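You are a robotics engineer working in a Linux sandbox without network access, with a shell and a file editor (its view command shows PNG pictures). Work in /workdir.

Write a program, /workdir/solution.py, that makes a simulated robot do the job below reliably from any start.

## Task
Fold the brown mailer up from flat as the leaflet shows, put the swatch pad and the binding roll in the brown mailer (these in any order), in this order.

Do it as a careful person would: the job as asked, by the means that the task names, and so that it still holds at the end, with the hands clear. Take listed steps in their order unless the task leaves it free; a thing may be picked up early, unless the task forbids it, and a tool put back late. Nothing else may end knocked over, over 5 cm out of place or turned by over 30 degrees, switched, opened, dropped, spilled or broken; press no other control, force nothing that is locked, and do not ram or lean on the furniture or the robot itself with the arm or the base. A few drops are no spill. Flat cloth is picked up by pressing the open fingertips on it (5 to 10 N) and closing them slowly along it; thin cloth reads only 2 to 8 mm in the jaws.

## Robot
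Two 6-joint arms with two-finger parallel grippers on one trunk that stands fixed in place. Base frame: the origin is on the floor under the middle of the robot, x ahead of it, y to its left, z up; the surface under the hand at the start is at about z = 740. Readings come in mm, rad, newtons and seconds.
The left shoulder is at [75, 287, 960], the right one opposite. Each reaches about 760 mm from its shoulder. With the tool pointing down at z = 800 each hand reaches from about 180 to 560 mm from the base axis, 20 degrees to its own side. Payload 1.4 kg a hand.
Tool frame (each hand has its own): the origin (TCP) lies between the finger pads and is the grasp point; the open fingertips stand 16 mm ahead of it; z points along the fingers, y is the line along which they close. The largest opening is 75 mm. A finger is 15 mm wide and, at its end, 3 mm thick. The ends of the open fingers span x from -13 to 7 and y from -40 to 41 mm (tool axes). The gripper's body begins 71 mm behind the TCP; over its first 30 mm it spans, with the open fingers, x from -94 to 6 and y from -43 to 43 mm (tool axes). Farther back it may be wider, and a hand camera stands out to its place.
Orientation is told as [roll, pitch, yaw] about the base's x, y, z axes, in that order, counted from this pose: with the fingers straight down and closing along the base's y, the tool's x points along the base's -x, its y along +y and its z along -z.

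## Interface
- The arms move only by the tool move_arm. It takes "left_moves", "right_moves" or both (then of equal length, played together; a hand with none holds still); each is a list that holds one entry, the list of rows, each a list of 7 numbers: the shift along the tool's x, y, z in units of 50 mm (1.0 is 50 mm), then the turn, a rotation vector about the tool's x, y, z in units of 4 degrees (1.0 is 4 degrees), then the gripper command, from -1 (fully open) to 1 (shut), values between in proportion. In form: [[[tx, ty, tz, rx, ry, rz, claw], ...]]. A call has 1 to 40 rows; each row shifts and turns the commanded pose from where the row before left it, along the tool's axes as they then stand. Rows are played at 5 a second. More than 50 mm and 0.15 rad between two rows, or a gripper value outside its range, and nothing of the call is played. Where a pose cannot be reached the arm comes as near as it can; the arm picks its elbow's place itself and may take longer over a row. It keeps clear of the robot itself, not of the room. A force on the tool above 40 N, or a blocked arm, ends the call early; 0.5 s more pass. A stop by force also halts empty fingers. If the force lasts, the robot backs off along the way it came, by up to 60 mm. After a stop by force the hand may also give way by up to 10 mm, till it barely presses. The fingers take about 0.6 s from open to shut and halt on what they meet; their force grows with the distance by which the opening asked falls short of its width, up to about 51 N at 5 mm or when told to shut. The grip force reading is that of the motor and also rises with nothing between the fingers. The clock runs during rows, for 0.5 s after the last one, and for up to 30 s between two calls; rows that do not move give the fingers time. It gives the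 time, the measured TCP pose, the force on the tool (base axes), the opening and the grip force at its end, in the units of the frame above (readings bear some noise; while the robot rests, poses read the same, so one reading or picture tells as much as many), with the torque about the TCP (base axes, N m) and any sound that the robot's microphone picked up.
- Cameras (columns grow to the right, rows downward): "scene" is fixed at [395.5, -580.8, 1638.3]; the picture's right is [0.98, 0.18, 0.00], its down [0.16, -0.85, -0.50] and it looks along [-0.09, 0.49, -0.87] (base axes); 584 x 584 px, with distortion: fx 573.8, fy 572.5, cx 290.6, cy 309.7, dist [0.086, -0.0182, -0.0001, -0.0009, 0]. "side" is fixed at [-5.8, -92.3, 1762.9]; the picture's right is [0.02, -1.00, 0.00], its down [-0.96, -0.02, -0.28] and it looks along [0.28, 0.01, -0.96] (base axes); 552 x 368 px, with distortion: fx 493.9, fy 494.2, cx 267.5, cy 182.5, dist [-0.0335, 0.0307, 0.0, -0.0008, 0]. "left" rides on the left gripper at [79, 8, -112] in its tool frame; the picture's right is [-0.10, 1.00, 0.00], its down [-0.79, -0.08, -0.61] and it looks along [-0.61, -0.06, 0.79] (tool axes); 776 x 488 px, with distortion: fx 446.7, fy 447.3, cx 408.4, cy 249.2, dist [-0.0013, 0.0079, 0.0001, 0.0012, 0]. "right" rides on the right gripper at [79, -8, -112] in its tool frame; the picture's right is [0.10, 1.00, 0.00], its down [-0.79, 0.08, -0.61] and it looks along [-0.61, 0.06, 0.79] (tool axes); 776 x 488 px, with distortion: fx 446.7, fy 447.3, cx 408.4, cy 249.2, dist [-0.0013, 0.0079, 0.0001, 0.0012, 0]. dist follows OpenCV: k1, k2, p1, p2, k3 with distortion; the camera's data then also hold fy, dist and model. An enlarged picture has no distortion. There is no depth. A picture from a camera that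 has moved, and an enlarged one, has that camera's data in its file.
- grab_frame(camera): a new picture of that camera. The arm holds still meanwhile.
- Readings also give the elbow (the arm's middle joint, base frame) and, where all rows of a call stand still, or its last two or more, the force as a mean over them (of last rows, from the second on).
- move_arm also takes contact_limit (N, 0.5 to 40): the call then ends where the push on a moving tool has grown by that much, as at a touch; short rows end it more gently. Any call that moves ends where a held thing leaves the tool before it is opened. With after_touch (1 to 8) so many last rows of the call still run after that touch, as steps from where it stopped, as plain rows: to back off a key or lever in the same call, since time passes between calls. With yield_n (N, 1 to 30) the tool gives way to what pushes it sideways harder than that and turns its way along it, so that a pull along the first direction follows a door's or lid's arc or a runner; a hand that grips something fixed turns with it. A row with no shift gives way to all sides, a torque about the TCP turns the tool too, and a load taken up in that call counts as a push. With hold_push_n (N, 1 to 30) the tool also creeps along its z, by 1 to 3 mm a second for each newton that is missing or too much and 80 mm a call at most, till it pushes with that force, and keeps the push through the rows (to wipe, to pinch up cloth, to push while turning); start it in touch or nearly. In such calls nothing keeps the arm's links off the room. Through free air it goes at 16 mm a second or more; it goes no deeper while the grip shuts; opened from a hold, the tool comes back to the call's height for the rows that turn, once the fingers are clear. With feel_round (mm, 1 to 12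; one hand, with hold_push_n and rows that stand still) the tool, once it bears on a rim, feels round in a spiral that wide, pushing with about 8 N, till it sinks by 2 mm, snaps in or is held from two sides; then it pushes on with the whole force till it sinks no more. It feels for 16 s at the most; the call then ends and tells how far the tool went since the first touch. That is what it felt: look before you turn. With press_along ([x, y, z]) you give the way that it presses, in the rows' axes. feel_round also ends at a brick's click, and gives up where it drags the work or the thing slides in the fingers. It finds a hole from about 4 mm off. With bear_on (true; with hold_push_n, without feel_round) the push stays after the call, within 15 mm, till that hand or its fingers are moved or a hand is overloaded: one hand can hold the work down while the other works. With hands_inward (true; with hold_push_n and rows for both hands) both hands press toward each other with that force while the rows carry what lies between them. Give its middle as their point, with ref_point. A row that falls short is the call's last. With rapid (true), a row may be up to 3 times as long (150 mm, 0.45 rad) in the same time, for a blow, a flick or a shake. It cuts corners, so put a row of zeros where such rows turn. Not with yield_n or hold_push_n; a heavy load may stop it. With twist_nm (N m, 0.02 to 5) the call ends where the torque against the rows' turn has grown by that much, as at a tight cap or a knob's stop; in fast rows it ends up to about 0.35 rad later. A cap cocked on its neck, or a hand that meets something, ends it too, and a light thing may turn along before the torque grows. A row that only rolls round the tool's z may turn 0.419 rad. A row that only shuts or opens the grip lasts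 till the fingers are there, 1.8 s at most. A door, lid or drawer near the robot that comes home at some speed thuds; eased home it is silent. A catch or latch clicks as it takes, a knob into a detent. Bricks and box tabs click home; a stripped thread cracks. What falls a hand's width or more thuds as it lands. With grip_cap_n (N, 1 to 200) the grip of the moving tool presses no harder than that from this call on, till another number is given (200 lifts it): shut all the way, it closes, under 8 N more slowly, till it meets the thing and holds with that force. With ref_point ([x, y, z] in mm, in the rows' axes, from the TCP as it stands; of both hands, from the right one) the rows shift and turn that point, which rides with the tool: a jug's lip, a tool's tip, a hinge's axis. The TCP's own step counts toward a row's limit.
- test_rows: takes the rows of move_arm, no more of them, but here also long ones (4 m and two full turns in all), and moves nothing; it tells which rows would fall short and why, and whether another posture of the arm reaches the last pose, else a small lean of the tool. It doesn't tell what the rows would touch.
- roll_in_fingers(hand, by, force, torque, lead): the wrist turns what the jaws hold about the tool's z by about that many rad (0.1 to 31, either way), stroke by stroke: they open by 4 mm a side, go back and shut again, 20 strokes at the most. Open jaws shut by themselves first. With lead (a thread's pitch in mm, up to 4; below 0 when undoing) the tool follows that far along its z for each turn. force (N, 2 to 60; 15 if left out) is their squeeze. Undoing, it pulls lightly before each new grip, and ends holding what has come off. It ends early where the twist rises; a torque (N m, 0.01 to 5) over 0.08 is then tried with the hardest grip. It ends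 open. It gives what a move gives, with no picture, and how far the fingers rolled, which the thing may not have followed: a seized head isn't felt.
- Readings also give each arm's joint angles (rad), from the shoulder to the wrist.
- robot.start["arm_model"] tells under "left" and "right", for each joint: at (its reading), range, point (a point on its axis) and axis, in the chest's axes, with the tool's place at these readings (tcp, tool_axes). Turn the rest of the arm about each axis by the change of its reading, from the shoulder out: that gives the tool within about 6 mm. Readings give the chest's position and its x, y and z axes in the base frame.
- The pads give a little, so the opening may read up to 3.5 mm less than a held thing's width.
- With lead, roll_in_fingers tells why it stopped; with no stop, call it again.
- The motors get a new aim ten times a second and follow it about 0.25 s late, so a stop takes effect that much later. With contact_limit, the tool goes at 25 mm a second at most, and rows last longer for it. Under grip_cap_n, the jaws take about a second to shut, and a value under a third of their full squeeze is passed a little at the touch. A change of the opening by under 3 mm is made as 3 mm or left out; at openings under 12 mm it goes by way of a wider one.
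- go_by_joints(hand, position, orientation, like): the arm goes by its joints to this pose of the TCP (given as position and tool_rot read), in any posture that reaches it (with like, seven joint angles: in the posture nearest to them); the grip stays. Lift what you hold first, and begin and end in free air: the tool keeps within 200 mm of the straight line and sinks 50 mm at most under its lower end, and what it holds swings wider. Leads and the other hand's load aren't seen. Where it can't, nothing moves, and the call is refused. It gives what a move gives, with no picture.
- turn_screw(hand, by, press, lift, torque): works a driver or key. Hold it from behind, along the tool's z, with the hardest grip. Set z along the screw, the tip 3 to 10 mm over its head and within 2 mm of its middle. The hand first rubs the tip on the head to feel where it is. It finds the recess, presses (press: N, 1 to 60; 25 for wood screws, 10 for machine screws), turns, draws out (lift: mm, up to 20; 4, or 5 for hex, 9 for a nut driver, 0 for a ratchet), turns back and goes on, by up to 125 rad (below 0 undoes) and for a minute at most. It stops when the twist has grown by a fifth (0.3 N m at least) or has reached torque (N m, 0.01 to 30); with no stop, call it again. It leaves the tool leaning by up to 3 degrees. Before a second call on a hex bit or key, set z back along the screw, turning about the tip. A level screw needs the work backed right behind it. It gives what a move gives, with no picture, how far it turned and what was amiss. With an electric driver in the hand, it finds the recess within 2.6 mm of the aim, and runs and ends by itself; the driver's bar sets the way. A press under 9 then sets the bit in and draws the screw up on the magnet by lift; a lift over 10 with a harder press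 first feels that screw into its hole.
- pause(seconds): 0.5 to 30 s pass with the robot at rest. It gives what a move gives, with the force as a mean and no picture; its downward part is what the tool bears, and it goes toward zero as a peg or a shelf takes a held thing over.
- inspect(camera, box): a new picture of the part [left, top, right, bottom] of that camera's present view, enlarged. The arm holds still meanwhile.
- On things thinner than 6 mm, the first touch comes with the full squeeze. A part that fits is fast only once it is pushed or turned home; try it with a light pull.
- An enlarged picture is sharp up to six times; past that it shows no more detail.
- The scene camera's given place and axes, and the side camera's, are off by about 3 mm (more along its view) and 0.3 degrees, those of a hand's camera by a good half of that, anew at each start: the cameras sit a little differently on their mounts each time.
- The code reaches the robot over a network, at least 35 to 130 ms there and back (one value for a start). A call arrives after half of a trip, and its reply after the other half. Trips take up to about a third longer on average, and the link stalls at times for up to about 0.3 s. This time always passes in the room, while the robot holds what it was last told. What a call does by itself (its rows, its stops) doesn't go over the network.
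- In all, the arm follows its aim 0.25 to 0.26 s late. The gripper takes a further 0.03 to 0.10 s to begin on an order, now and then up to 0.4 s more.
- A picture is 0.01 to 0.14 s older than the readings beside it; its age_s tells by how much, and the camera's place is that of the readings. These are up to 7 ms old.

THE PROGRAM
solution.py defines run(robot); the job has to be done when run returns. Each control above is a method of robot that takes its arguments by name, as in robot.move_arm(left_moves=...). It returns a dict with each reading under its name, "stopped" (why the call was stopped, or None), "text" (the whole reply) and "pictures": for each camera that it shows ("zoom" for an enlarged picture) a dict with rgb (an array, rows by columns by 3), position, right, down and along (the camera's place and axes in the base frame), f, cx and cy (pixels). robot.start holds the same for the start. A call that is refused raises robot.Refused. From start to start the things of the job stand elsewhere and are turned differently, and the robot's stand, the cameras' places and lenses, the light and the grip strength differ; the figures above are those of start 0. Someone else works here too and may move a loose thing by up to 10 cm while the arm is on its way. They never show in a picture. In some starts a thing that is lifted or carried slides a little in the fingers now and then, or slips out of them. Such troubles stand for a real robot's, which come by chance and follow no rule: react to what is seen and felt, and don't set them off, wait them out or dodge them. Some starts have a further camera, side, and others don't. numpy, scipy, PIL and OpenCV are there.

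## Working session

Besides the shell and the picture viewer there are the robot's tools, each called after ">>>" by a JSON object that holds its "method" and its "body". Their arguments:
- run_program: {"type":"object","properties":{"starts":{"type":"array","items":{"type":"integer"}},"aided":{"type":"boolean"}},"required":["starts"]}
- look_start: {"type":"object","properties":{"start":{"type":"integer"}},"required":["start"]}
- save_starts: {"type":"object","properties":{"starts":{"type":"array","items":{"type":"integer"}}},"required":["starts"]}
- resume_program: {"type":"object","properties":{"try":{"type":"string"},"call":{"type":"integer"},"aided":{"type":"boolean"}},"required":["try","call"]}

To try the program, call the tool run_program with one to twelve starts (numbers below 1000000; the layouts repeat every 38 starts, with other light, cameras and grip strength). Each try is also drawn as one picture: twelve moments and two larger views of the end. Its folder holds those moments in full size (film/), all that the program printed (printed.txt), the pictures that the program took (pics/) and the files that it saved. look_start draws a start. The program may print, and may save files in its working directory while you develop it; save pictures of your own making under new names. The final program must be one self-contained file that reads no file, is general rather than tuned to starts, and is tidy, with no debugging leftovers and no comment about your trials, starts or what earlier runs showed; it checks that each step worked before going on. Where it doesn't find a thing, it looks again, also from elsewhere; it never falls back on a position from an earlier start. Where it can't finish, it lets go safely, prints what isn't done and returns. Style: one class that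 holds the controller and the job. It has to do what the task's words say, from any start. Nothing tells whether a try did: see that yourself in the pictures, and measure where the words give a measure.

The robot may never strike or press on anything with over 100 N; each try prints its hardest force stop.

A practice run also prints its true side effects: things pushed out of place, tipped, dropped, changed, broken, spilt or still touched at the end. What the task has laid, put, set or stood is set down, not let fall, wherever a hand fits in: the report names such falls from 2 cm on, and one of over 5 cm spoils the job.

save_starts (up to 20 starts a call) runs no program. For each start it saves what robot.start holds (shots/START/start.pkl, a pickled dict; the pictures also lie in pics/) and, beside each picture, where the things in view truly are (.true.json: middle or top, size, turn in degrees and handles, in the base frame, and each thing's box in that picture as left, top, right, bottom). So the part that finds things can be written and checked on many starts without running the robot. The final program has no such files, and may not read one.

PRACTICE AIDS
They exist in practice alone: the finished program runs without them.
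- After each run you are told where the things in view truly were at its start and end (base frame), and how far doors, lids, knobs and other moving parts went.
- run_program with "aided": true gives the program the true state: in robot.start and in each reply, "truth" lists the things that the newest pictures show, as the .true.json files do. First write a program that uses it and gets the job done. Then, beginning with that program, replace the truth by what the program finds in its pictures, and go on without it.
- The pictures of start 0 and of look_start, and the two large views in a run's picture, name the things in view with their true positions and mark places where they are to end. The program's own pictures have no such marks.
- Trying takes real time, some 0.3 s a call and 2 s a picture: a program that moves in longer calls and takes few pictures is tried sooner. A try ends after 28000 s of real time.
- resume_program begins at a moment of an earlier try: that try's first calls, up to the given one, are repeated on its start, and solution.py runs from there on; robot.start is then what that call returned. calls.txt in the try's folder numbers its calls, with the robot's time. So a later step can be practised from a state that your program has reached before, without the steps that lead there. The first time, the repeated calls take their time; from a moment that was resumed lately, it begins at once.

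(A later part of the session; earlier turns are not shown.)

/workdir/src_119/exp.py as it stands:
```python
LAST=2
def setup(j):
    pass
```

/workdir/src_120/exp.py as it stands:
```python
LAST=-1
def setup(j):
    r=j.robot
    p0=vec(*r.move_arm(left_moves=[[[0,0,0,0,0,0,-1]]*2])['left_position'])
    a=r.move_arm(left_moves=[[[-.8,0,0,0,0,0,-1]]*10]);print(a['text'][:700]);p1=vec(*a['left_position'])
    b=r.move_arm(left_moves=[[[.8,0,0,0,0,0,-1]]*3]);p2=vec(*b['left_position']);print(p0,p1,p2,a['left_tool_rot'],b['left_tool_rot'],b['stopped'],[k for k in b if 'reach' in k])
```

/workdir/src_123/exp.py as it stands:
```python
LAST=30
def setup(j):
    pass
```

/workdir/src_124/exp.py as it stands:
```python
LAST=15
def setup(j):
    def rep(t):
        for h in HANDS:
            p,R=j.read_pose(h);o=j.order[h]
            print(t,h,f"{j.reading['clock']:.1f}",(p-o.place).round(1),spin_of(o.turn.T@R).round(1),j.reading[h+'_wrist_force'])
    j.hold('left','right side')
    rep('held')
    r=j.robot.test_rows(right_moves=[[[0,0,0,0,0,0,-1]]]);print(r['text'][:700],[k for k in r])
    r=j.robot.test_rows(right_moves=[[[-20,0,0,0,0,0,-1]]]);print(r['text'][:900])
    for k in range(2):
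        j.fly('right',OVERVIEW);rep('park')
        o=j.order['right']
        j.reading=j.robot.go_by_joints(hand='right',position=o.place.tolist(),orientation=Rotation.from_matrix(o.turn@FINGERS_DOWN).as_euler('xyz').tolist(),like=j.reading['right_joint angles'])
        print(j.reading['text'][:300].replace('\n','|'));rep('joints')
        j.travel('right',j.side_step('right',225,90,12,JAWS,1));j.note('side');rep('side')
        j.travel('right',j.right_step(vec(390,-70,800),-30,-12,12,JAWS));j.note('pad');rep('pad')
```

```bash
cd /workdir && cat src/exp.py && cat b.sh && wc -l src/*.py && cat final.py
```

```text
LAST=15
def setup(j):
    use_fine(j)
    p=j.persist
    j.persist=lambda s,a=1:p(s,a)
    j.level['left']=5.2
cat src/a_head.py src/a2_eye.py src/a3_room.py src/b_arm.py src/c_see.py src/d_job.py src/e_pack.py src/harness.py src/fine.py src/exp.py > solution.py
   274 src/a2_eye.py
   134 src/a3_room.py
   226 src/a_head.py
   285 src/b_arm.py
   114 src/c_see.py
   480 src/d_job.py
   388 src/e_pack.py
     6 src/exp.py
     6 src/fine.py
   104 src/harness.py
  2017 total
"""Builds the final solution.py from src, without the development notes."""
import ast,re,sys
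src=''.join(open('src/'+f).read() for f in('a_head.py','a2_eye.py','a3_room.py','b_arm.py','c_see.py','d_job.py','e_pack.py'))
lines=src.split('\n');drop=set()
for n in ast.walk(ast.parse(src)):
    if isinstance(n,ast.Expr) and isinstance(n.value,ast.Call) and getattr(n.value.func,'attr','') in('note','saw'): drop|=set(range(n.lineno-1,n.end_lineno))
    if isinstance(n,ast.FunctionDef) and n.name in('note','saw','stages'): drop|=set(range(n.lineno-2,n.end_lineno))
out='\n'.join(l for i,l in enumerate(lines) if i not in drop).rstrip()+'\n\n\ndef run(robot):\n    MailerJob(robot).work()\n'
compile(out,'s','exec');open(sys.argv[1] if sys.argv[1:] else 'solution.py','w').write(out)
print(len(out.split('\n')),'lines;',sum(len(l)>100 for l in out.split('\n')),'over 100')
```

```bash
cd /workdir && cat src/b_arm.py
```

```text
class MailerJob:
    """The controller of both arms and the job that they do."""

    def __init__(self, robot):
        self.robot = robot
        self.reading = robot.start
        self.errors = {hand: np.zeros(len(ARM_ERRORS)) for hand in HANDS}
        self.order, self.aim, self.push, self.mount = {}, {}, {}, {}
        self.opening = {hand: JAWS for hand in HANDS}
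        self.pose = self.home = np.zeros(3)
        self.angles, self.known, self.holding = {}, {}, {}
        self.level = dict.fromkeys(HANDS, 0)
        self.clicks = 0
        self.things = {}
        self.table = self.clutter = self.berth = None
        for hand in HANDS:
            self.take_stock(hand)
            view, (place, turn) = view_of(robot.start['pictures'][hand]), self.read_pose(hand)
            self.mount[hand] = (view.position - place) @ turn, view.axes @ turn

    # ---- Kinematics

    @staticmethod
    def shoulder(hand):
        return vec(60, 300 * SIDE[hand], 960)

    def forward(self, hand, q):
        """The TCP's place and turn, and a point on each joint's axis with that axis."""
        heading = spin((0, 0, np.degrees(q[0])))
        out, across = heading[:, 0], heading[:, 1]
        shoulder = self.shoulder(hand) + 20 * out
        elbow = shoulder + UPPER_ARM * (np.sin(q[1]) * out + np.cos(q[1]) * UP)
        bend = q[1] + q[2] - FOREARM_KINK
        wrist = elbow + FOREARM * (np.sin(bend) * out + np.cos(bend) * UP)
        pitched = heading @ spin((0, np.degrees(q[1:4].sum()) - 90, 0))
        flange = wrist + WRIST * pitched[:, 0]
        turn = (pitched @ spin((0, 0, np.degrees(q[4]))) @ spin((-np.degrees(q[5]), 0, 0))
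                @ spin((0, 90, 0)))
        points = np.array([self.shoulder(hand), shoulder, elbow, wrist, flange, flange])
        axes = np.array([UP, across, across, across, pitched[:, 2], -turn[:, 2]])
        return flange + turn @ WRIST_TO_TCP, turn, points, axes

    def inverse(self, hand, place, turn):
        """The joint angles of a pose, and how far (mm) it lies inside the arm's reach."""
        flange = place - turn @ WRIST_TO_TCP - self.shoulder(hand)
        heading = np.arctan2(flange[1], flange[0])
        out = vec(np.cos(heading), np.sin(heading), 0)
        across = vec(-out[1], out[0], 0)
        pitch = np.arctan2(-turn[2, 2], turn[:, 2] @ out)
        ahead = np.cos(pitch) * out - np.sin(pitch) * UP
        above = np.sin(pitch) * out + np.cos(pitch) * UP
        wrist = flange - WRIST * ahead - 20 * out
        span = np.linalg.norm(wrist)
        bend = np.arccos(np.clip((span ** 2 - UPPER_ARM ** 2 - FOREARM ** 2)
                                 / (2 * UPPER_ARM * FOREARM), -1, 1))
        lift = (np.arctan2(wrist @ out, wrist[2])
                - np.arctan2(FOREARM * np.sin(bend), UPPER_ARM + FOREARM * np.cos(bend)))
        elbow = bend + FOREARM_KINK
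        q = vec(heading, lift, elbow, pitch - lift - elbow + np.pi / 2,
                np.arcsin(np.clip(turn[:, 2] @ across, -1, 1)),
                np.arctan2(-turn[:, 1] @ above, -turn[:, 0] @ above))
        return q, min(joint_room(q), UPPER_ARM + FOREARM - span)

    def margin(self, hand, place, turn):
        """How far a pose lies inside the arm's reach, with large errors of its joints allowed for."""
        q, room = self.inverse(hand, place, turn)
        return min(room, 8 + joint_room(q - np.radians(self.errors[hand][:6])))

    def posture(self, hand, place, turn, push=NO_PUSH):
        """A pose's joint angles, and the joints' torques from the arm's weight and from a push."""
        q = self.inverse(hand, place, turn)[0]
        _, _, points, axes = self.forward(hand, q)

        def torques(at, force):
            return (np.cross(at - points, force) * axes).sum(1) / 1000

        weight = sum(torques(centre, -9.81 * mass * UP) * (np.arange(6) < joints)
                     for centre, mass, joints in ((points[2], 1.0, 2), (points[3], 0.8, 3),
                                                  (points[4], 0.4, 4),
                                                  (place + turn @ (-44, 0, -120), 1.0, 6)))
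        return q, weight, torques(place + turn @ push.ref, push.force)

    def corrected(self, hand, posture, errors):
        """Where the tool truly is when the motors read this posture."""
        q, weight, effort = posture
        load = weight - effort
        off = errors[:6] + (SAG + errors[6:12]) * load + errors[12:18] * np.tanh(load / 0.05)
        place, turn, _, _ = self.forward(hand, q + np.radians(off))
        foot, tilt = self.shoulder(hand), spin(errors[18:21])
        return foot + tilt @ (place - foot) + errors[21:24], tilt @ turn

    def order_for(self, hand, place, turn, push):
        """The pose to order so that the soft arm truly gets there and pushes with that force."""
        order_place, order_turn = place, turn
        for _ in range(3):
            posture = self.posture(hand, order_place, order_turn, push)
            got_place, got_turn = self.corrected(hand, posture, self.errors[hand])
            order_place = order_place + place - got_place
            order_turn = turn @ got_turn.T @ order_turn
        q, room = self.inverse(hand, order_place, order_turn)
        order_place, order_turn, _, _ = self.forward(
            hand, np.clip(q + posture[2] / STIFFNESS, JOINT_MIN, JOINT_MAX))
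        too_near = max(-chest_gap(order_place, order_turn), 0)
        if room < -10 or too_near > 30:
            raise Trouble(f'the {hand} hand cannot reach {place.round()}')
        return order_place + (too_near, 0, 0), order_turn

    # ---- Readings

    def read_pose(self, hand):
        turn = Rotation.from_euler('xyz', self.reading[f'{hand}_tool_rot']).as_matrix()
        return vec(*self.reading[f'{hand}_position']), turn @ FINGERS_DOWN

    def true_pose(self, hand):
        return self.corrected(hand, self.posture(hand, *self.read_pose(hand), self.push[hand]),
                              self.errors[hand])

    def take_stock(self, hand):
        """Plans the hand's next move from where it stands now."""
        self.push[hand] = NO_PUSH
        self.order[hand] = Order(*self.read_pose(hand), self.opening[hand])
        self.aim[hand] = self.true_pose(hand)

    def frame(self, hand, pose=None):
        """The origin and axes of the mailer's frame, and the mirror for this hand's side."""
        x, y, yaw = self.pose if pose is None else pose
        mirror = np.diag([1.0, SIDE[hand], 1.0])
        return vec(x, y, TABLE), spin((0, 0, yaw)) @ mirror, mirror

    def tip(self, hand, ref=TIP):
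        """Where a point of the tool is in the mailer's frame."""
        origin, axes, mirror = self.frame(hand)
        place, turn = self.true_pose(hand)
        return (place + turn @ mirror @ ref - origin) @ axes

    def width(self, hand):
        return self.reading[f'{hand}_grip_width']

    def bearing(self, hand):
        """How hard the tool presses down."""
        return self.reading[f'{hand}_wrist_force'][2]

    # ---- Moves

    def target(self, hand, step, pose=None):
        """The TCP's place and turn in the base frame at a step."""
        origin, axes, mirror = self.frame(hand, pose)
        turn = self.aim[hand][1] if step.turn is None else axes @ step.turn @ mirror
        return origin + axes @ step.point - turn @ mirror @ step.ref, turn

    def room(self, hand, steps, pose=None):
        """How far (mm) the worst of these steps lies inside the arm's reach."""
        return min(self.margin(hand, *self.target(hand, step, pose)) for step in steps)

    def row(self, hand, place, turn, opening, push=NO_PUSH):
        """Takes this as the hand's new aim, and gives the order that leads there."""
        order = Order(*self.order_for(hand, place, turn, push), opening)
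        self.aim[hand], self.opening[hand], self.push[hand] = (place, turn), opening, push
        return order

    def straight(self, hand, steps):
        """The orders that go through the steps on straight lines."""
        _, axes, mirror = self.frame(hand)
        rows = []
        for step in steps:
            ref = mirror @ step.ref
            (place, turn), opening, push = self.aim[hand], self.opening[hand], self.push[hand].force
            goal_place, goal_turn = self.target(hand, step)
            start = place + turn @ ref
            shift, swing = goal_place + goal_turn @ ref - start, spin_of(turn.T @ goal_turn)
            spread = 0 if step.opening is None else step.opening - opening
            extra = axes @ step.push - push
            count = int(np.ceil(max(step.rows, np.linalg.norm(shift) / step.speed,
                                    np.linalg.norm(swing) / 7, np.linalg.norm(extra) / 8)))
            for part in np.arange(1, count + 1) / count:
                now = turn @ spin(swing * part)
                rows.append(self.row(hand, start + shift * part - now @ ref, now,
                                     opening + spread * part, Push(push + extra * part, ref)))
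        return rows

    def play(self, orders, carrying=False, **options):
        """Plays each hand's orders, and takes them up again where a mere brush has ended them."""
        moving = list(orders)
        for _ in range(8):
            stop, orders = self.send(orders, options)
            if not stop:
                return
            meant = {hand: orders.get(hand) or [self.order[hand]] for hand in HANDS}
            for hand in HANDS:
                self.order[hand] = Order(*self.read_pose(hand), self.order[hand].opening)
            if carrying or 'held thing' not in stop:
                break
            self.note('brush')
            orders = {hand: some[:1] + some for hand, some in meant.items()}
        for hand in HANDS:
            if hand in moving:
                self.take_stock(hand)
            else:
                self.send({hand: meant[hand][-1:] * 3}, {})
        raise Trouble(f'a move ended early ({stop})')

    def send(self, orders, options):
        """Calls move_arm; if it stops, tells why and which orders are left."""
        rows = {hand: subdivide([self.order[hand], *some]) for hand, some in orders.items()}
        count = max(map(len, rows.values()))
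        rows = {hand: some + some[-1:] * (count - len(some)) for hand, some in rows.items()}
        for first in range(0, count - 1, 40):
            self.reading = self.robot.move_arm(**options, **{
                f'{hand}_moves': [list(map(row_between, some[first:first + 40], some[first + 1:]))]
                for hand, some in rows.items()})
            self.clicks += self.reading['text'].count('click')
            stop = self.reading['stopped'] or ''.join(key for key in self.reading if 'reach' in key)
            if stop:
                reached = first + int((re.findall(r'row (\d+)', stop) or [1])[0])
                return stop, {hand: some[reached:] for hand, some in rows.items()}
        self.order.update({hand: some[-1] for hand, some in rows.items()})
        return None, {}

    def move(self, hand, *steps, **options):
        self.play({hand: self.straight(hand, steps)}, **options)

    def grip(self, hand, opening, **options):
        """Opens or shuts the fingers in one go, with the arm held still."""
        self.opening[hand] = opening
        self.play({hand: [self.order[hand]._replace(opening=opening)] * 4}, **options)

    def land(self, hand, step):
        """Lowers the tool till it bears on what lies near a step; tells how much higher that is."""
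        self.move(hand, drawn_back(step, 0, 18), drawn_back(step, 0, 14))
        free = self.bearing(hand)
        for height in np.arange(11, -8, -2.5):
            self.move(hand, drawn_back(step, 0, height))
            if self.bearing(hand) > free + 6:
                break
        return self.tip(hand, step.ref)[2] - step.point[2]

    def lack(self, hand, step):
        """The further push that would bring the soft arm to this step's point."""
        _, axes, mirror = self.frame(hand)
        place, turn, points, hinges = self.forward(hand, self.inverse(hand, *self.aim[hand])[0])
        levers = np.cross(hinges, place + turn @ mirror @ step.ref - points) @ axes
        give = levers.T * (1 / STIFFNESS + np.radians(SAG)) @ levers / 1000
        return np.linalg.solve(give + 0.2 * np.eye(3), step.point - self.tip(hand, step.ref))

    def follow(self, hand, *legs):
        """Moves leg by leg against the card's spring, and adds the push that has been lacking."""
        extra = np.zeros(3)
        for leg in legs:
            self.move(hand, *(step._replace(push=step.push + extra) for step in leg))
            self.note(f'leg {leg[-1].point.round()} {(leg[-1].push + extra).round()}')
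            extra += np.clip(0.75 * self.lack(hand, leg[-1]), -5, 5)
            extra *= 16 / max(np.linalg.norm(extra), 16)

    def swing(self, hand, step):
        """The orders that turn the joints evenly to a step, through free air."""
        start = self.inverse(hand, *self.aim[hand])[0]
        goal = self.inverse(hand, *self.target(hand, step))[0]
        path = [self.forward(hand, q)[:2] for q in np.linspace(start, goal, 9)]
        length = sum(max(np.linalg.norm(b[0] - a[0]) / 42,
                         np.linalg.norm(spin_of(a[1].T @ b[1])) / 7.5)
                     for a, b in zip(path, path[1:]))
        opening = self.opening[hand] if step.opening is None else step.opening
        return [self.row(hand, *self.forward(hand, q)[:2], opening)
                for q in np.linspace(start, goal, int(length) + 2)[1:]]

    def travel(self, hand, *steps, **options):
        self.play({hand: [row for step in steps for row in self.swing(hand, step)]}, **options)
        if not options:
            self.true_up(hand)

    def true_up(self, hand):
        """Orders a free hand's pose anew and whole, since stops put the sum of its rows off."""
        (place, turn, _), (read_place, read_turn) = self.order[hand], self.read_pose(hand)
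        if np.linalg.norm(np.r_[spin_of(turn.T @ read_turn), (place - read_place) / 5]) > 0.8:
            self.note('true')
            with suppress(self.robot.Refused):
                self.reading = self.robot.go_by_joints(
                    hand=hand, position=place.tolist(), like=self.reading[f'{hand}_joint angles'],
                    orientation=Rotation.from_matrix(turn @ FINGERS_DOWN).as_euler('xyz').tolist())
                if self.reading['stopped']:
                    self.take_stock(hand)

    def wait(self, seconds):
        self.reading = self.robot.pause(seconds=seconds)
```

```bash
cd /workdir && cat src/d_job.py
```

```text
    # ---- Trying and checking

    def round_lid(self, hand, start, end):
        """The steps that lead a hand from one step to another, clear of a standing lid."""
        def aside(step):
            u, v, z = step.point
            return [self.within_reach(hand, step._replace(point=vec(u - 12 * (u < 20), out, z)))
                    for out in np.arange(v + 60, 280, 60) if u > -60]

        if self.angles.get('back', 0) < 45:
            return [end]
        return [*aside(start), *aside(end)[::-1], end]

    def fly(self, hand, step):
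        """Brings an empty hand from anywhere to a step, or as near to it as it reaches."""
        _, axes, mirror = self.frame(hand)
        here = Step(self.tip(hand), axes.T @ self.aim[hand][1] @ mirror)
        self.travel(hand, *self.round_lid(hand, here, self.within_reach(hand, step)))

    def park(self, hand):
        self.travel(hand, self.within_reach(hand, OVERVIEW))

    def review(self, hand, crease=''):
        """Looks at the mailer from where that crease shows best, and parks the hand."""
        walls = [wall for wall in WALL_VIEWS if wall in crease and self.angles.get(wall, 0) > 45]
        self.park(hand)
        for wall in walls:
            self.travel(hand, self.within_reach(hand, WALL_VIEWS[wall]))
        self.look(hand, *[crease] * bool(crease), anywhere=True)
        if walls:
            self.park(hand)

    def withdraw(self, hand):
        """Lets go, and draws the hand back along its fingers and up."""
        self.holding.pop(hand, None)
        if self.reading[f'{hand}_finger_force'] > 5 and self.width(hand) > 2:
            self.grip(hand, min(self.width(hand) + 14, JAWS), grip_cap_n=200)
        origin, axes, _ = self.frame(hand)
        for back, height in ((45, 70), (25, 120)):
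            point = self.tip(hand) - back * self.aim[hand][1][:, 2] @ axes
            with suppress(Trouble):
                self.move(hand, Step(np.maximum(point, (-999, -999, height)), speed=15),
                          grip_cap_n=200)

    def recover(self):
        """Takes both hands out of the work, the one that holds it last."""
        for hand in sorted(HANDS, key=self.holding.__contains__):
            with suppress(Trouble):
                if hand in self.holding or self.tip(hand)[2] < 125 or self.tip(hand)[0] > 0:
                    self.withdraw(hand)
                self.fly(hand, OVERVIEW)

    def hold(self, hand, name):
        """Pins the mailer's floor to the table, and draws the mailer home if it has wandered."""
        step = HOLDS[name]
        if self.holding.get(hand) == name and self.near_home():
            return
        self.unhold()
        self.travel(hand, Step(step.point + (-30, 10, 85), step.turn, step.opening))
        if self.land(hand, Step(step.point, step.turn)) > 15:
            raise Trouble('the fingers do not come down on the floor of the mailer')
        if not self.near_home():
            self.slide({hand: Step(self.tip(hand), step.turn)}, self.home)
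        point, push = self.tip(hand), step.push + 8 * UP
        for _ in range(4):
            self.move(hand, Step(point, push=push, rows=3))
            self.note('hold')
            lacking = -step.push[2] - self.bearing(hand)
            if -8 < lacking < 2:
                break
            push = push - np.clip(lacking, -4, 6) * UP
        self.holding[hand] = name

    def near_home(self):
        return np.linalg.norm((self.pose - self.home) * (1, 1, 3)) < 24

    def unhold(self):
        for hand in list(self.holding):
            origin, axes, _ = self.frame(hand)
            place, turn = self.aim[hand]
            point = (place + turn @ TIP - origin) @ axes
            self.move(hand, Step(point, rows=4), Step(point + 8 * UP, speed=5),
                      Step(point + (-30, 10, 85)))
            del self.holding[hand]
            self.park(hand)

    def touch_up(self, hand, action, crease, least, hold=None):
        """Folds a crease by an action, unless it is seen to stand at that angle at least."""
        if hold:
            self.hold(OTHER[hand], hold)
        self.review(hand, crease)
        if self.angles[crease] < least:
            action(hand, crease)
            self.review(hand, crease)

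    def bend(self, hand, action, crease, least, hold=None):
        self.touch_up(hand, action, crease, least, hold)
        if self.angles[crease] < least:
            raise Trouble(f'the crease of the {crease} panel does not stay folded')

    # ---- Front and back wall

    def crease_wall(self, hand, wall):
        """Breaks a wall's crease: one finger stands by the crease, the other lifts the rim."""
        s, v, lean, height = (1, 113, -7, 55.5) if wall == 'back' else (-1, 65, 0, 58)
        rest = np.radians(max(self.angles.get(wall, 0), 0))
        span, rim = 7 + height * np.cos(rest), height * np.sin(rest)
        level, gap = np.degrees(np.arctan2(rim, span)) + 2.5, np.hypot(span, rim) + 5.5
        spot, offset = vec(s * 57, v, CARD + 2), np.zeros(3)

        def step(roll, squeeze=0, push=(0, 0), above=0, slid=0):
            turn = tool(-90, -s * roll, lean)
            return Step(spot + offset + (s * slid, 0, 0) - above * turn[:, 2] * (1, 0, 1), turn,
                        gap - squeeze, (-s * push[0], 0, -push[1]),
                        (0, -s * (gap - min(squeeze, 7) - slid) / 2, 16), rows=3)

        def standing():
            return self.tip(hand, (0, -s * self.width(hand) / 2, 16))

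        def regulated(down, wanted):
            return down + np.clip(wanted - self.bearing(hand), -5, 5)

        def feel_for_rim(down):
            """Dips the far finger bit by bit till it catches; gives the roll and the opening."""
            catches = 0
            for roll in np.arange(level, level - 12, -1.3):
                stood, pinch = standing(), step(roll, 17, (0, down))
                self.move(hand, step(roll, 0, (0, down)), pinch, pinch._replace(rows=2),
                          grip_cap_n=10)
                self.note(f'probe{roll:.1f} {standing()}')
                caught = self.width(hand) * (self.width(hand) > pinch.opening + 5
                                             and self.reading[f'{hand}_finger_force'] > 4)
                catches += caught > 0
                if catches == 2 + min(rim // 2.5, 3) or s * (standing() - stood)[0] > 4.5:
                    break
            return roll, caught

        self.travel(hand, step(level, above=80))
        self.look(hand)
        spots = cycle((60, 55, 62, 57))
        for _ in range(9):
            self.move(hand, step(level, above=12), step(level)._replace(speed=4),
                      step(level, 0, (0, 10)))
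            down = 10 + np.clip(0.8 * (23 - self.bearing(hand)), -5, 14)
            self.move(hand, step(level, 0, (0, down)))
            self.note(f'down {level:.0f} {standing()}')
            stood, down = standing(), regulated(down, 23)
            if abs(spot - stood)[0] < 2.5 and abs(spot - stood)[1] < 6:
                first, caught = feel_for_rim(down)
                if caught > height:
                    break
                spot[0] = stood[0] - 4 * s if caught else s * next(spots)
            self.move(hand, Step(self.tip(hand), None, self.width(hand) + 3, rows=3),
                      Step(self.tip(hand) + 12 * UP, speed=6))
            offset += 0.8 * (spot - stood) * (1, 1, 0)
        else:
            raise Trouble(f'the finger does not catch the rim of the {wall} wall')
        offset[0] -= s * (gap - 7 - caught)
        for roll in np.arange(first, 40, 4.5):
            lift = step(roll, gap - 42, (6 + s / 2, regulated(down, 26)),
                        slid=gap - 7 - self.width(hand))
            if self.width(hand) < 47 or self.room(hand, [lift]) < 8:
                break
            self.move(hand, lift, grip_cap_n=np.interp(roll - first, (4, 14), (13, 18)))
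            self.note(f'roll{roll:.0f} {standing()}')
            down = -lift.push[2]
        self.wait(4)
        self.move(hand, step(roll - 4.5, 0, (0, 6)), step(15, 0, (0, 3)), step(15, above=80))
        self.grip(hand, JAWS, grip_cap_n=200)
        self.angles[wall] = 14

    def overfold(self, hand, wall, v):
        """Presses a wall on till its ears bear on the blank, and waits till its crease has set."""
        s = 1 if wall == 'back' else -1
        _, axes, mirror = self.frame(hand)
        turn = axes.T @ self.aim[hand][1] @ mirror
        for angle, force in ((136, 6), (142, 8), (146, 10), (149, 12), (149, 12)):
            u, _, z = self.tip(hand)
            if np.degrees(np.arctan2(z, s * u - 64)) > 143:
                break
            radius = np.clip(np.hypot(u - 64 * s, z), 34, 54)
            point = touch([wall], {wall: angle}, (s * (64 + radius), v), turn)
            outward, _, normal = fold({wall: angle})[wall][0].T
            self.move(hand, Step(point, push=force * normal + s * outward * (44 - radius) / 4,
                                 speed=3, rows=3))
            self.note(f'over{angle}')
        self.wait(15)
        self.angles.update({wall: 88, **{f'{side} {wall} ear': -20 - 8 * s for side in HANDS}})

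    def lift_lid(self, hand, wall):
        """Takes the lid's wing between the open fingers and swings the back wall up with it."""
        def under(angle, push=2, out=0, above=0):
            # Wall angle, the tool's yaw, roll and twist.
            yaw, roll, twist = blend(angle, [(10, 57, 68, 10), (35, 44, 76, 25), (50, 32, 75, 38),
                                             (70, 20, 68, 52), (90, 14, 62, 65), (120, 15, 62, 72)])
            turn, shift = fold({wall: angle})[wall]
            return Step(turn @ (183 - out / 2, 142 + out, 0) + shift + above * UP,
                        tool(yaw, roll) @ spin((0, 0, twist)), JAWS, push * turn[:, 2],
                        (5.5, JAWS / 2, -24), 12)

        first = max(self.angles[wall] - 10, 9.5)
        self.travel(hand, under(first, 0, 50, 80))
        above = max(self.land(hand, under(first, 0, 48)) + 3.5, 0)
        self.note(f'land {above:.1f}')
        self.move(hand, under(first, 0, 48, above)._replace(rows=3), under(first, 0, 0, above))
        self.note('under')
        self.move(hand, *map(under, np.linspace(first + 8, 120, 12)))
        self.note('lift')
        self.wait(4)
        self.move(hand, *(under(angle, 0) for angle in range(110, 50, -10)), under(55, 0, 55))
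        self.angles[wall] = 60
        self.travel(hand, self.within_reach(hand, BESIDE_LID))

    @staticmethod
    def behind_back_wall(angle, push=1.5, out=0):
        # Wall angle, the tool's yaw, roll and lean, the spot of the card under the tip.
        *turn, u, v = blend(angle, [(55, 47, 50, 0, 184, 108), (70, 30, 45, 0, 195, 108),
                                    (90, 10, 30, 5, 190, 102), (110, -20, 22, 8, 150, 80),
                                    (125, -55, 22, 10, 112, 62), (132, -70, 22, 10, 108, 60)])
        turn, normal = tool(*turn), fold({'back': angle})['back'][0][:, 2]
        point = touch(['back', 'lid', 'left wing'], {'back': angle}, (u, v), turn)
        return Step(point + (0, out, 0), turn, 0, push * normal, speed=12)

    def push_back_wall(self, hand, last):
        """Gets behind the lid from the side, and pushes the back wall up by it."""
        behind, first = self.behind_back_wall, min(self.angles['back'] - 6, 72)
        self.travel(hand, self.within_reach(hand, BESIDE_LID), behind(first, 0, 48))
        self.move(hand, behind(first, 0),
                  *map(behind, np.linspace(first + 5, last, int(last - first) // 5)))

    def leave_back_wall(self, hand, first):
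        self.move(hand, *(self.behind_back_wall(angle, 0) for angle in range(first, 70, -5)),
                  self.behind_back_wall(75, 0, 62))
        self.travel(hand, self.within_reach(hand, BESIDE_LID))

    def raise_back_wall(self, hand, wall):
        self.push_back_wall(hand, 132)
        self.overfold(hand, wall, 60)
        self.leave_back_wall(hand, 140)
        self.park(hand)
        self.unhold()

    def square_back_wall(self, hand, wall):
        """Pushes the back wall upright again, so that its ears sink below the sides' tops."""
        self.push_back_wall(hand, 92)
        self.follow(hand, *[[self.behind_back_wall(96)]] * 3)
        self.wait(8)
        self.leave_back_wall(hand, 90)
        self.angles[wall] = 85

    @staticmethod
    def behind_front_wall(angle, push=5):
        turn, normal = tool(-90, -20, 31), fold({'front': angle})['front'][0][:, 2]
        return Step(touch(['front'], {'front': angle}, (-108, 67), turn), turn, 0, push * normal,
                    speed=10)

    def leave_front_wall(self, hand, first):
        """Lets the front wall spring back slowly, and takes the hand away."""
        steps = [self.behind_front_wall(angle, 0) for angle in range(first, 69, -10)]
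        self.move(hand, *steps, self.within_reach(hand, Step((-95, 90, 100), steps[0].turn)))

    def lift_front_wall(self, hand, wall):
        """Slides one of the open fingertips under the front wall's rim and swings the wall up."""
        def tip_at(u, z, push=(0, 0, 0), **more):
            return Step(vec(u, 67, z), tool(-78, -35, 34), JAWS, vec(*push), (0, -JAWS / 2, 16),
                        10, **more)

        def under(angle, push=5):
            u, z = blend(angle, [(10, -116, low), (20, -111, low + 5), (35, -103, 23), (52, -91, 35),
                                 (70, -79, 41), (90, -64, 44), (105, -53, 42)])
            return tip_at(u, z, push * fold({wall: max(angle, 45)})[wall][0][:, 2])

        self.travel(hand, tip_at(-130, 90))
        low = max(self.land(hand, tip_at(-134, 0)), -1) + 3
        self.note(f'land {low:.1f}')
        self.move(hand, tip_at(-134, low, rows=3), tip_at(-122, low)._replace(speed=4),
                  under(10, 2)._replace(rows=3))
        self.note('under')
        self.follow(hand, *([under(angle) for angle in range(last - 15, last + 1, 5)]
                            for last in (25, 45, 65, 85, 105)))
        self.wait(4)
        self.move(hand, *(under(angle, 0) for angle in range(100, 49, -10)), tip_at(-112, 50),
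                  tip_at(-112, 90))
        self.angles[wall] = 60

    def get_behind_front_wall(self, hand):
        step = self.behind_front_wall(min(self.angles['front'] - 10, 62), 0)
        self.travel(hand, self.within_reach(hand, Step((-95, 90, 100), step.turn, 0)))
        self.move(hand, drawn_back(step, 0, 25), step)

    def raise_front_wall(self, hand, wall):
        self.get_behind_front_wall(hand)
        self.follow(hand, *([self.behind_front_wall(last - back) for back in (15, 10, 5, 0)]
                            for last in (80, 100, 115, 130)))
        self.overfold(hand, wall, 67)
        self.leave_front_wall(hand, 140)

    def square_front_wall(self, hand, wall):
        """Pushes the front wall upright again, so that its ears sink below the sides' tops."""
        self.get_behind_front_wall(hand)
        self.follow(hand, [self.behind_front_wall(80, 0), self.behind_front_wall(97, 3)],
                    *[[self.behind_front_wall(97, 3)]] * 2)
        self.wait(8)
        self.leave_front_wall(hand, 90)
        self.angles[wall] = 85

    def square(self, wall, least):
        action = self.square_back_wall if wall == 'back' else self.square_front_wall
        self.mend('left', action, wall, least, 'left side')

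    # ---- Ears

    def turn_ear_in(self, hand, wall, hold):
        if self.angles[wall] < 78:
            self.square(wall, 78)
        self.bend(hand, self.fold_ear, f'{hand} {wall} ear', 70, hold)

    def fold_ear(self, hand, name):
        wall = name.split()[1]
        ear, s, table = f'left {wall} ear', 1 if wall == 'back' else -1, EAR_PATHS[hand, wall]

        def on_ear(angle, push=3):
            *turn, along, up = blend(angle, table)
            turn, angles = tool(*turn), {wall: self.angles[wall], ear: angle}
            return Step(touch([ear], angles, (s * (64 + up), 100 + along), turn), turn, 0,
                        push * fold(angles)[ear][0][:, 2], speed=10)

        first = np.clip(self.angles[name] - 16, -52, table[0][0])
        self.travel(hand, drawn_back(on_ear(first, 0), *((95, 25) if wall == 'back' else (35, 60))))
        if wall == 'back':
            self.look(hand)
        self.move(hand, drawn_back(on_ear(first, 0), 30, 10), on_ear(first, 0))
        self.note('behind')
        self.follow(hand, *([on_ear(last - 12), on_ear(last)] for last in range(-12, 140, 24)),
                    [on_ear(146)], [on_ear(153)], [on_ear(155)])
        self.wait(12)
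        self.note('held')
        end = on_ear(72, 0)
        self.move(hand, *(on_ear(angle, 0) for angle in (145, 130, 115, 100, 85)), end,
                  drawn_back(end, 50, 10), self.within_reach(hand, drawn_back(end, 75, 35)))
        self.angles[name] = 90

    # ---- Side walls

    def side_step(self, hand, v, z, roll, opening, finger=0, push=(0, 0), shift=0, **more):
        """A step across a side wall, with the least lean toward the robot that the reach allows."""
        for lean in range(14, 52, 3):
            u = -15 + (lean - 14) / 2
            if self.room(hand, [Step((u, *spot), tool(0, 0, lean))
                                for spot in ((92, 66), (92, 10), (66, 66))]) > 15:
                break
        return Step(vec(u + shift, v, z + 5.5 * np.sin(np.radians(lean))), tool(0, roll, lean),
                    opening, vec(0, *push), (0, finger * opening / 2, 16), **more)

    def raise_side(self, hand, outer):
        """Bends a side up off the table by its rim, gets a finger under it and swings it up."""
        def step(v, z, roll, *push, **more):
            return self.side_step(hand, v, z, roll, JAWS, 1, push or (0, 0), **more)

        self.travel(hand, step(225, 90, 12))
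        self.look(hand)
        table = max(self.land(hand, step(236, 0, 12)), -3)
        self.move(hand, step(236, table, 12, 0, -6))
        for _ in range(4):
            self.move(hand, step(225, table, 12, -11, -7, speed=2, rows=3))
            self.note(f'rim {table:.1f}')
            if abs(self.bearing(hand) - 7) < 3:
                break
            table += (self.bearing(hand) - 7) / 5
        low = self.tip(hand)[2]
        for z in (4, 12, 22, 31, 38, 43, 47, 50, 53, 56):
            self.move(hand, step(163 + np.sqrt(62 ** 2 - z ** 2), table + z, 12,
                                 -max(9 - z / 16, 6.5), 0, rows=2))
            self.note(f'lift{z}')
            if self.tip(hand)[2] > low + 45.5:
                break
        self.wait(4)
        self.note('held')
        self.move(hand, step(222, 42, 20, speed=8), step(245, 35, 38, speed=10))
        self.note('free')
        table = self.level[hand] = self.land(hand, step(240, 0, 38))
        self.move(hand, step(238, table + 4, 38, rows=3), step(214, table + 4, 38, -2, 0, speed=4))
        self.note(f'under {table:.1f}')
        if self.tip(hand, (0, JAWS / 2, 16))[1] > 219:
            self.move(hand, step(238, table + 5, 38, speed=6))
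            raise Trouble('the finger does not get under the side')
        self.move(hand, *(step(v, table + z, 38, speed=8)
                          for v, z in ((211, 14), (195, 33), (176, 58), (143, 73), (104, 78))))
        self.note('up')
        self.wait(5)
        self.move(hand, step(150, 78, 38, speed=12), step(215, 60, 38, speed=14), step(235, 95, 38))
        self.angles.update({outer: 44, f'{hand} top': 10, f'{hand} inner': 4})

    def trace(self, hand, finger, *path):
        """Leads a fingertip across a side: each entry is its v and z, roll, opening and push."""
        for v, z, roll, opening, *push in path:
            self.move(hand, self.side_step(hand, v, z, roll, opening, finger, push, speed=7, rows=3))
            self.note(f'{v},{z:.0f}')

    def crease_top(self, hand):
        """Pushes a side upright, feels up it for its narrow top strip and presses that over."""
        step = partial(self.side_step, hand)
        self.travel(hand, step(230, 92, 40, 13, 1))
        self.move(hand, step(205, 55, 45, 13, -1))
        self.trace(hand, -1, (160, 50, 42, 13, -1, 0), (128, 56, 36, 13, -2, 0))
        for z in np.arange(61, 71, 3) + self.level[hand]:
            self.trace(hand, -1, (108, z, 20, 13, -1, 0), (103, z, 15, 13, -8, -5))
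            if self.tip(hand)[1] < 98:
                break
            self.trace(hand, -1, (100, z - 3, 10, 13, -7, -14), (98, z - 5, 5, 13, -4, -18))
            self.wait(4)
            self.note('held')
        self.trace(hand, -1, (110, 76, 15, 13, 0, 0), (175, 85, 25, 13, 0, 0))

    def roll_side(self, hand):
        """Pushes a side upright between the open fingertips and rolls its inner wall over."""
        step = partial(self.side_step, hand)
        self.move(hand, step(185, 115, 45, self.opening[hand], -1), step(175, 66, 50, 66, -1, rows=4))
        self.trace(hand, -1, (150, 66, 50, 66, 0, 0), (122, 74, 50, 64, -1, 0),
                   (104, 77, 50, 57, -2, 0), (86, 76, 46, 50, -3, 0), (68, 70, 34, 45, -4, -1),
                   (67, 59, 22, 43, -3, -4), (69, 43, 12, 37, -2, -4), (73, 30, 0, 33, -1, -2),
                   (85, 23, 0, 22, 0, 0))

    def pinch_side(self, hand):
        """Squeezes a side shut and draws its inner wall down, so that the tabs enter the slots."""
        for z in (18, 13, 11):
            self.move(hand, Step(self.tip(hand), push=-8 * UP, rows=2))
            self.grip(hand, 0, grip_cap_n=200)
            self.wait(1)
            self.note('pinch')
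            if self.width(hand) < 11:
                break
            self.move(hand, Step(self.tip(hand), rows=2))
            self.grip(hand, self.width(hand) + 11)
            self.move(hand, self.side_step(hand, 99, z, 0, self.opening[hand], speed=5, rows=2))
        if not 6 < self.width(hand) < 11:
            raise Trouble('the side is not between the fingers')
        clicks = self.clicks
        self.move(hand, Step(self.tip(hand), rows=2))
        self.grip(hand, 13)
        self.grip(hand, 6.5, grip_cap_n=26)
        self.note('regrip')
        for cap in (26, 22, 19, 17, 15, 13):
            if self.clicks >= clicks + 2 or self.tip(hand)[2] < 13:
                break
            self.move(hand, Step(self.tip(hand), push=-28 * UP, rows=3), grip_cap_n=cap)
            self.note(f'slide{cap}')
        self.move(hand, Step(self.tip(hand), rows=3))
        self.grip(hand, 26, grip_cap_n=200)
        self.move(hand, self.side_step(hand, 100, 78, 0, 26))

    def press_side(self, hand, shift):
        step = partial(self.side_step, hand, shift=shift)
        self.move(hand, step(100, 78, 0, 0, rows=4))
        self.land(hand, step(99, 62, 0, 0))
        for force in (14, 22):
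            self.move(hand, Step(self.tip(hand), push=-force * UP, rows=3))
            self.note(f'press{force}')
        self.move(hand, step(99.5, 66, 0, 0, rows=3), step(100, 82, 0, 0))

    def close_side(self, hand):
        """Rolls a side shut and presses it down till both its tabs have clicked home."""
        self.hold(OTHER[hand], f'{hand} side')
        self.review(hand)
        if self.angles.get(f'{hand} inner', 0) < 45:
            self.crease_top(hand)
        if self.clicks < 2:
            self.angles.update({f'{hand} outer': 50, f'{hand} top': 37, f'{hand} inner': 70})
            self.roll_side(hand)
            self.pinch_side(hand)
            self.press_side(hand, 0)
            if self.clicks == 1:
                self.press_side(hand, 25)
            self.move(hand, self.side_step(hand, 130, 130, 10, 0))
            self.park(hand)
        if self.clicks < 2:
            raise Trouble(f'the tabs of the {hand} side do not click home')
        self.angles.update({f'{hand} {panel}': 90 for panel in ('outer', 'top', 'inner')},
                           front=88, back=88)
        self.review(hand)
```

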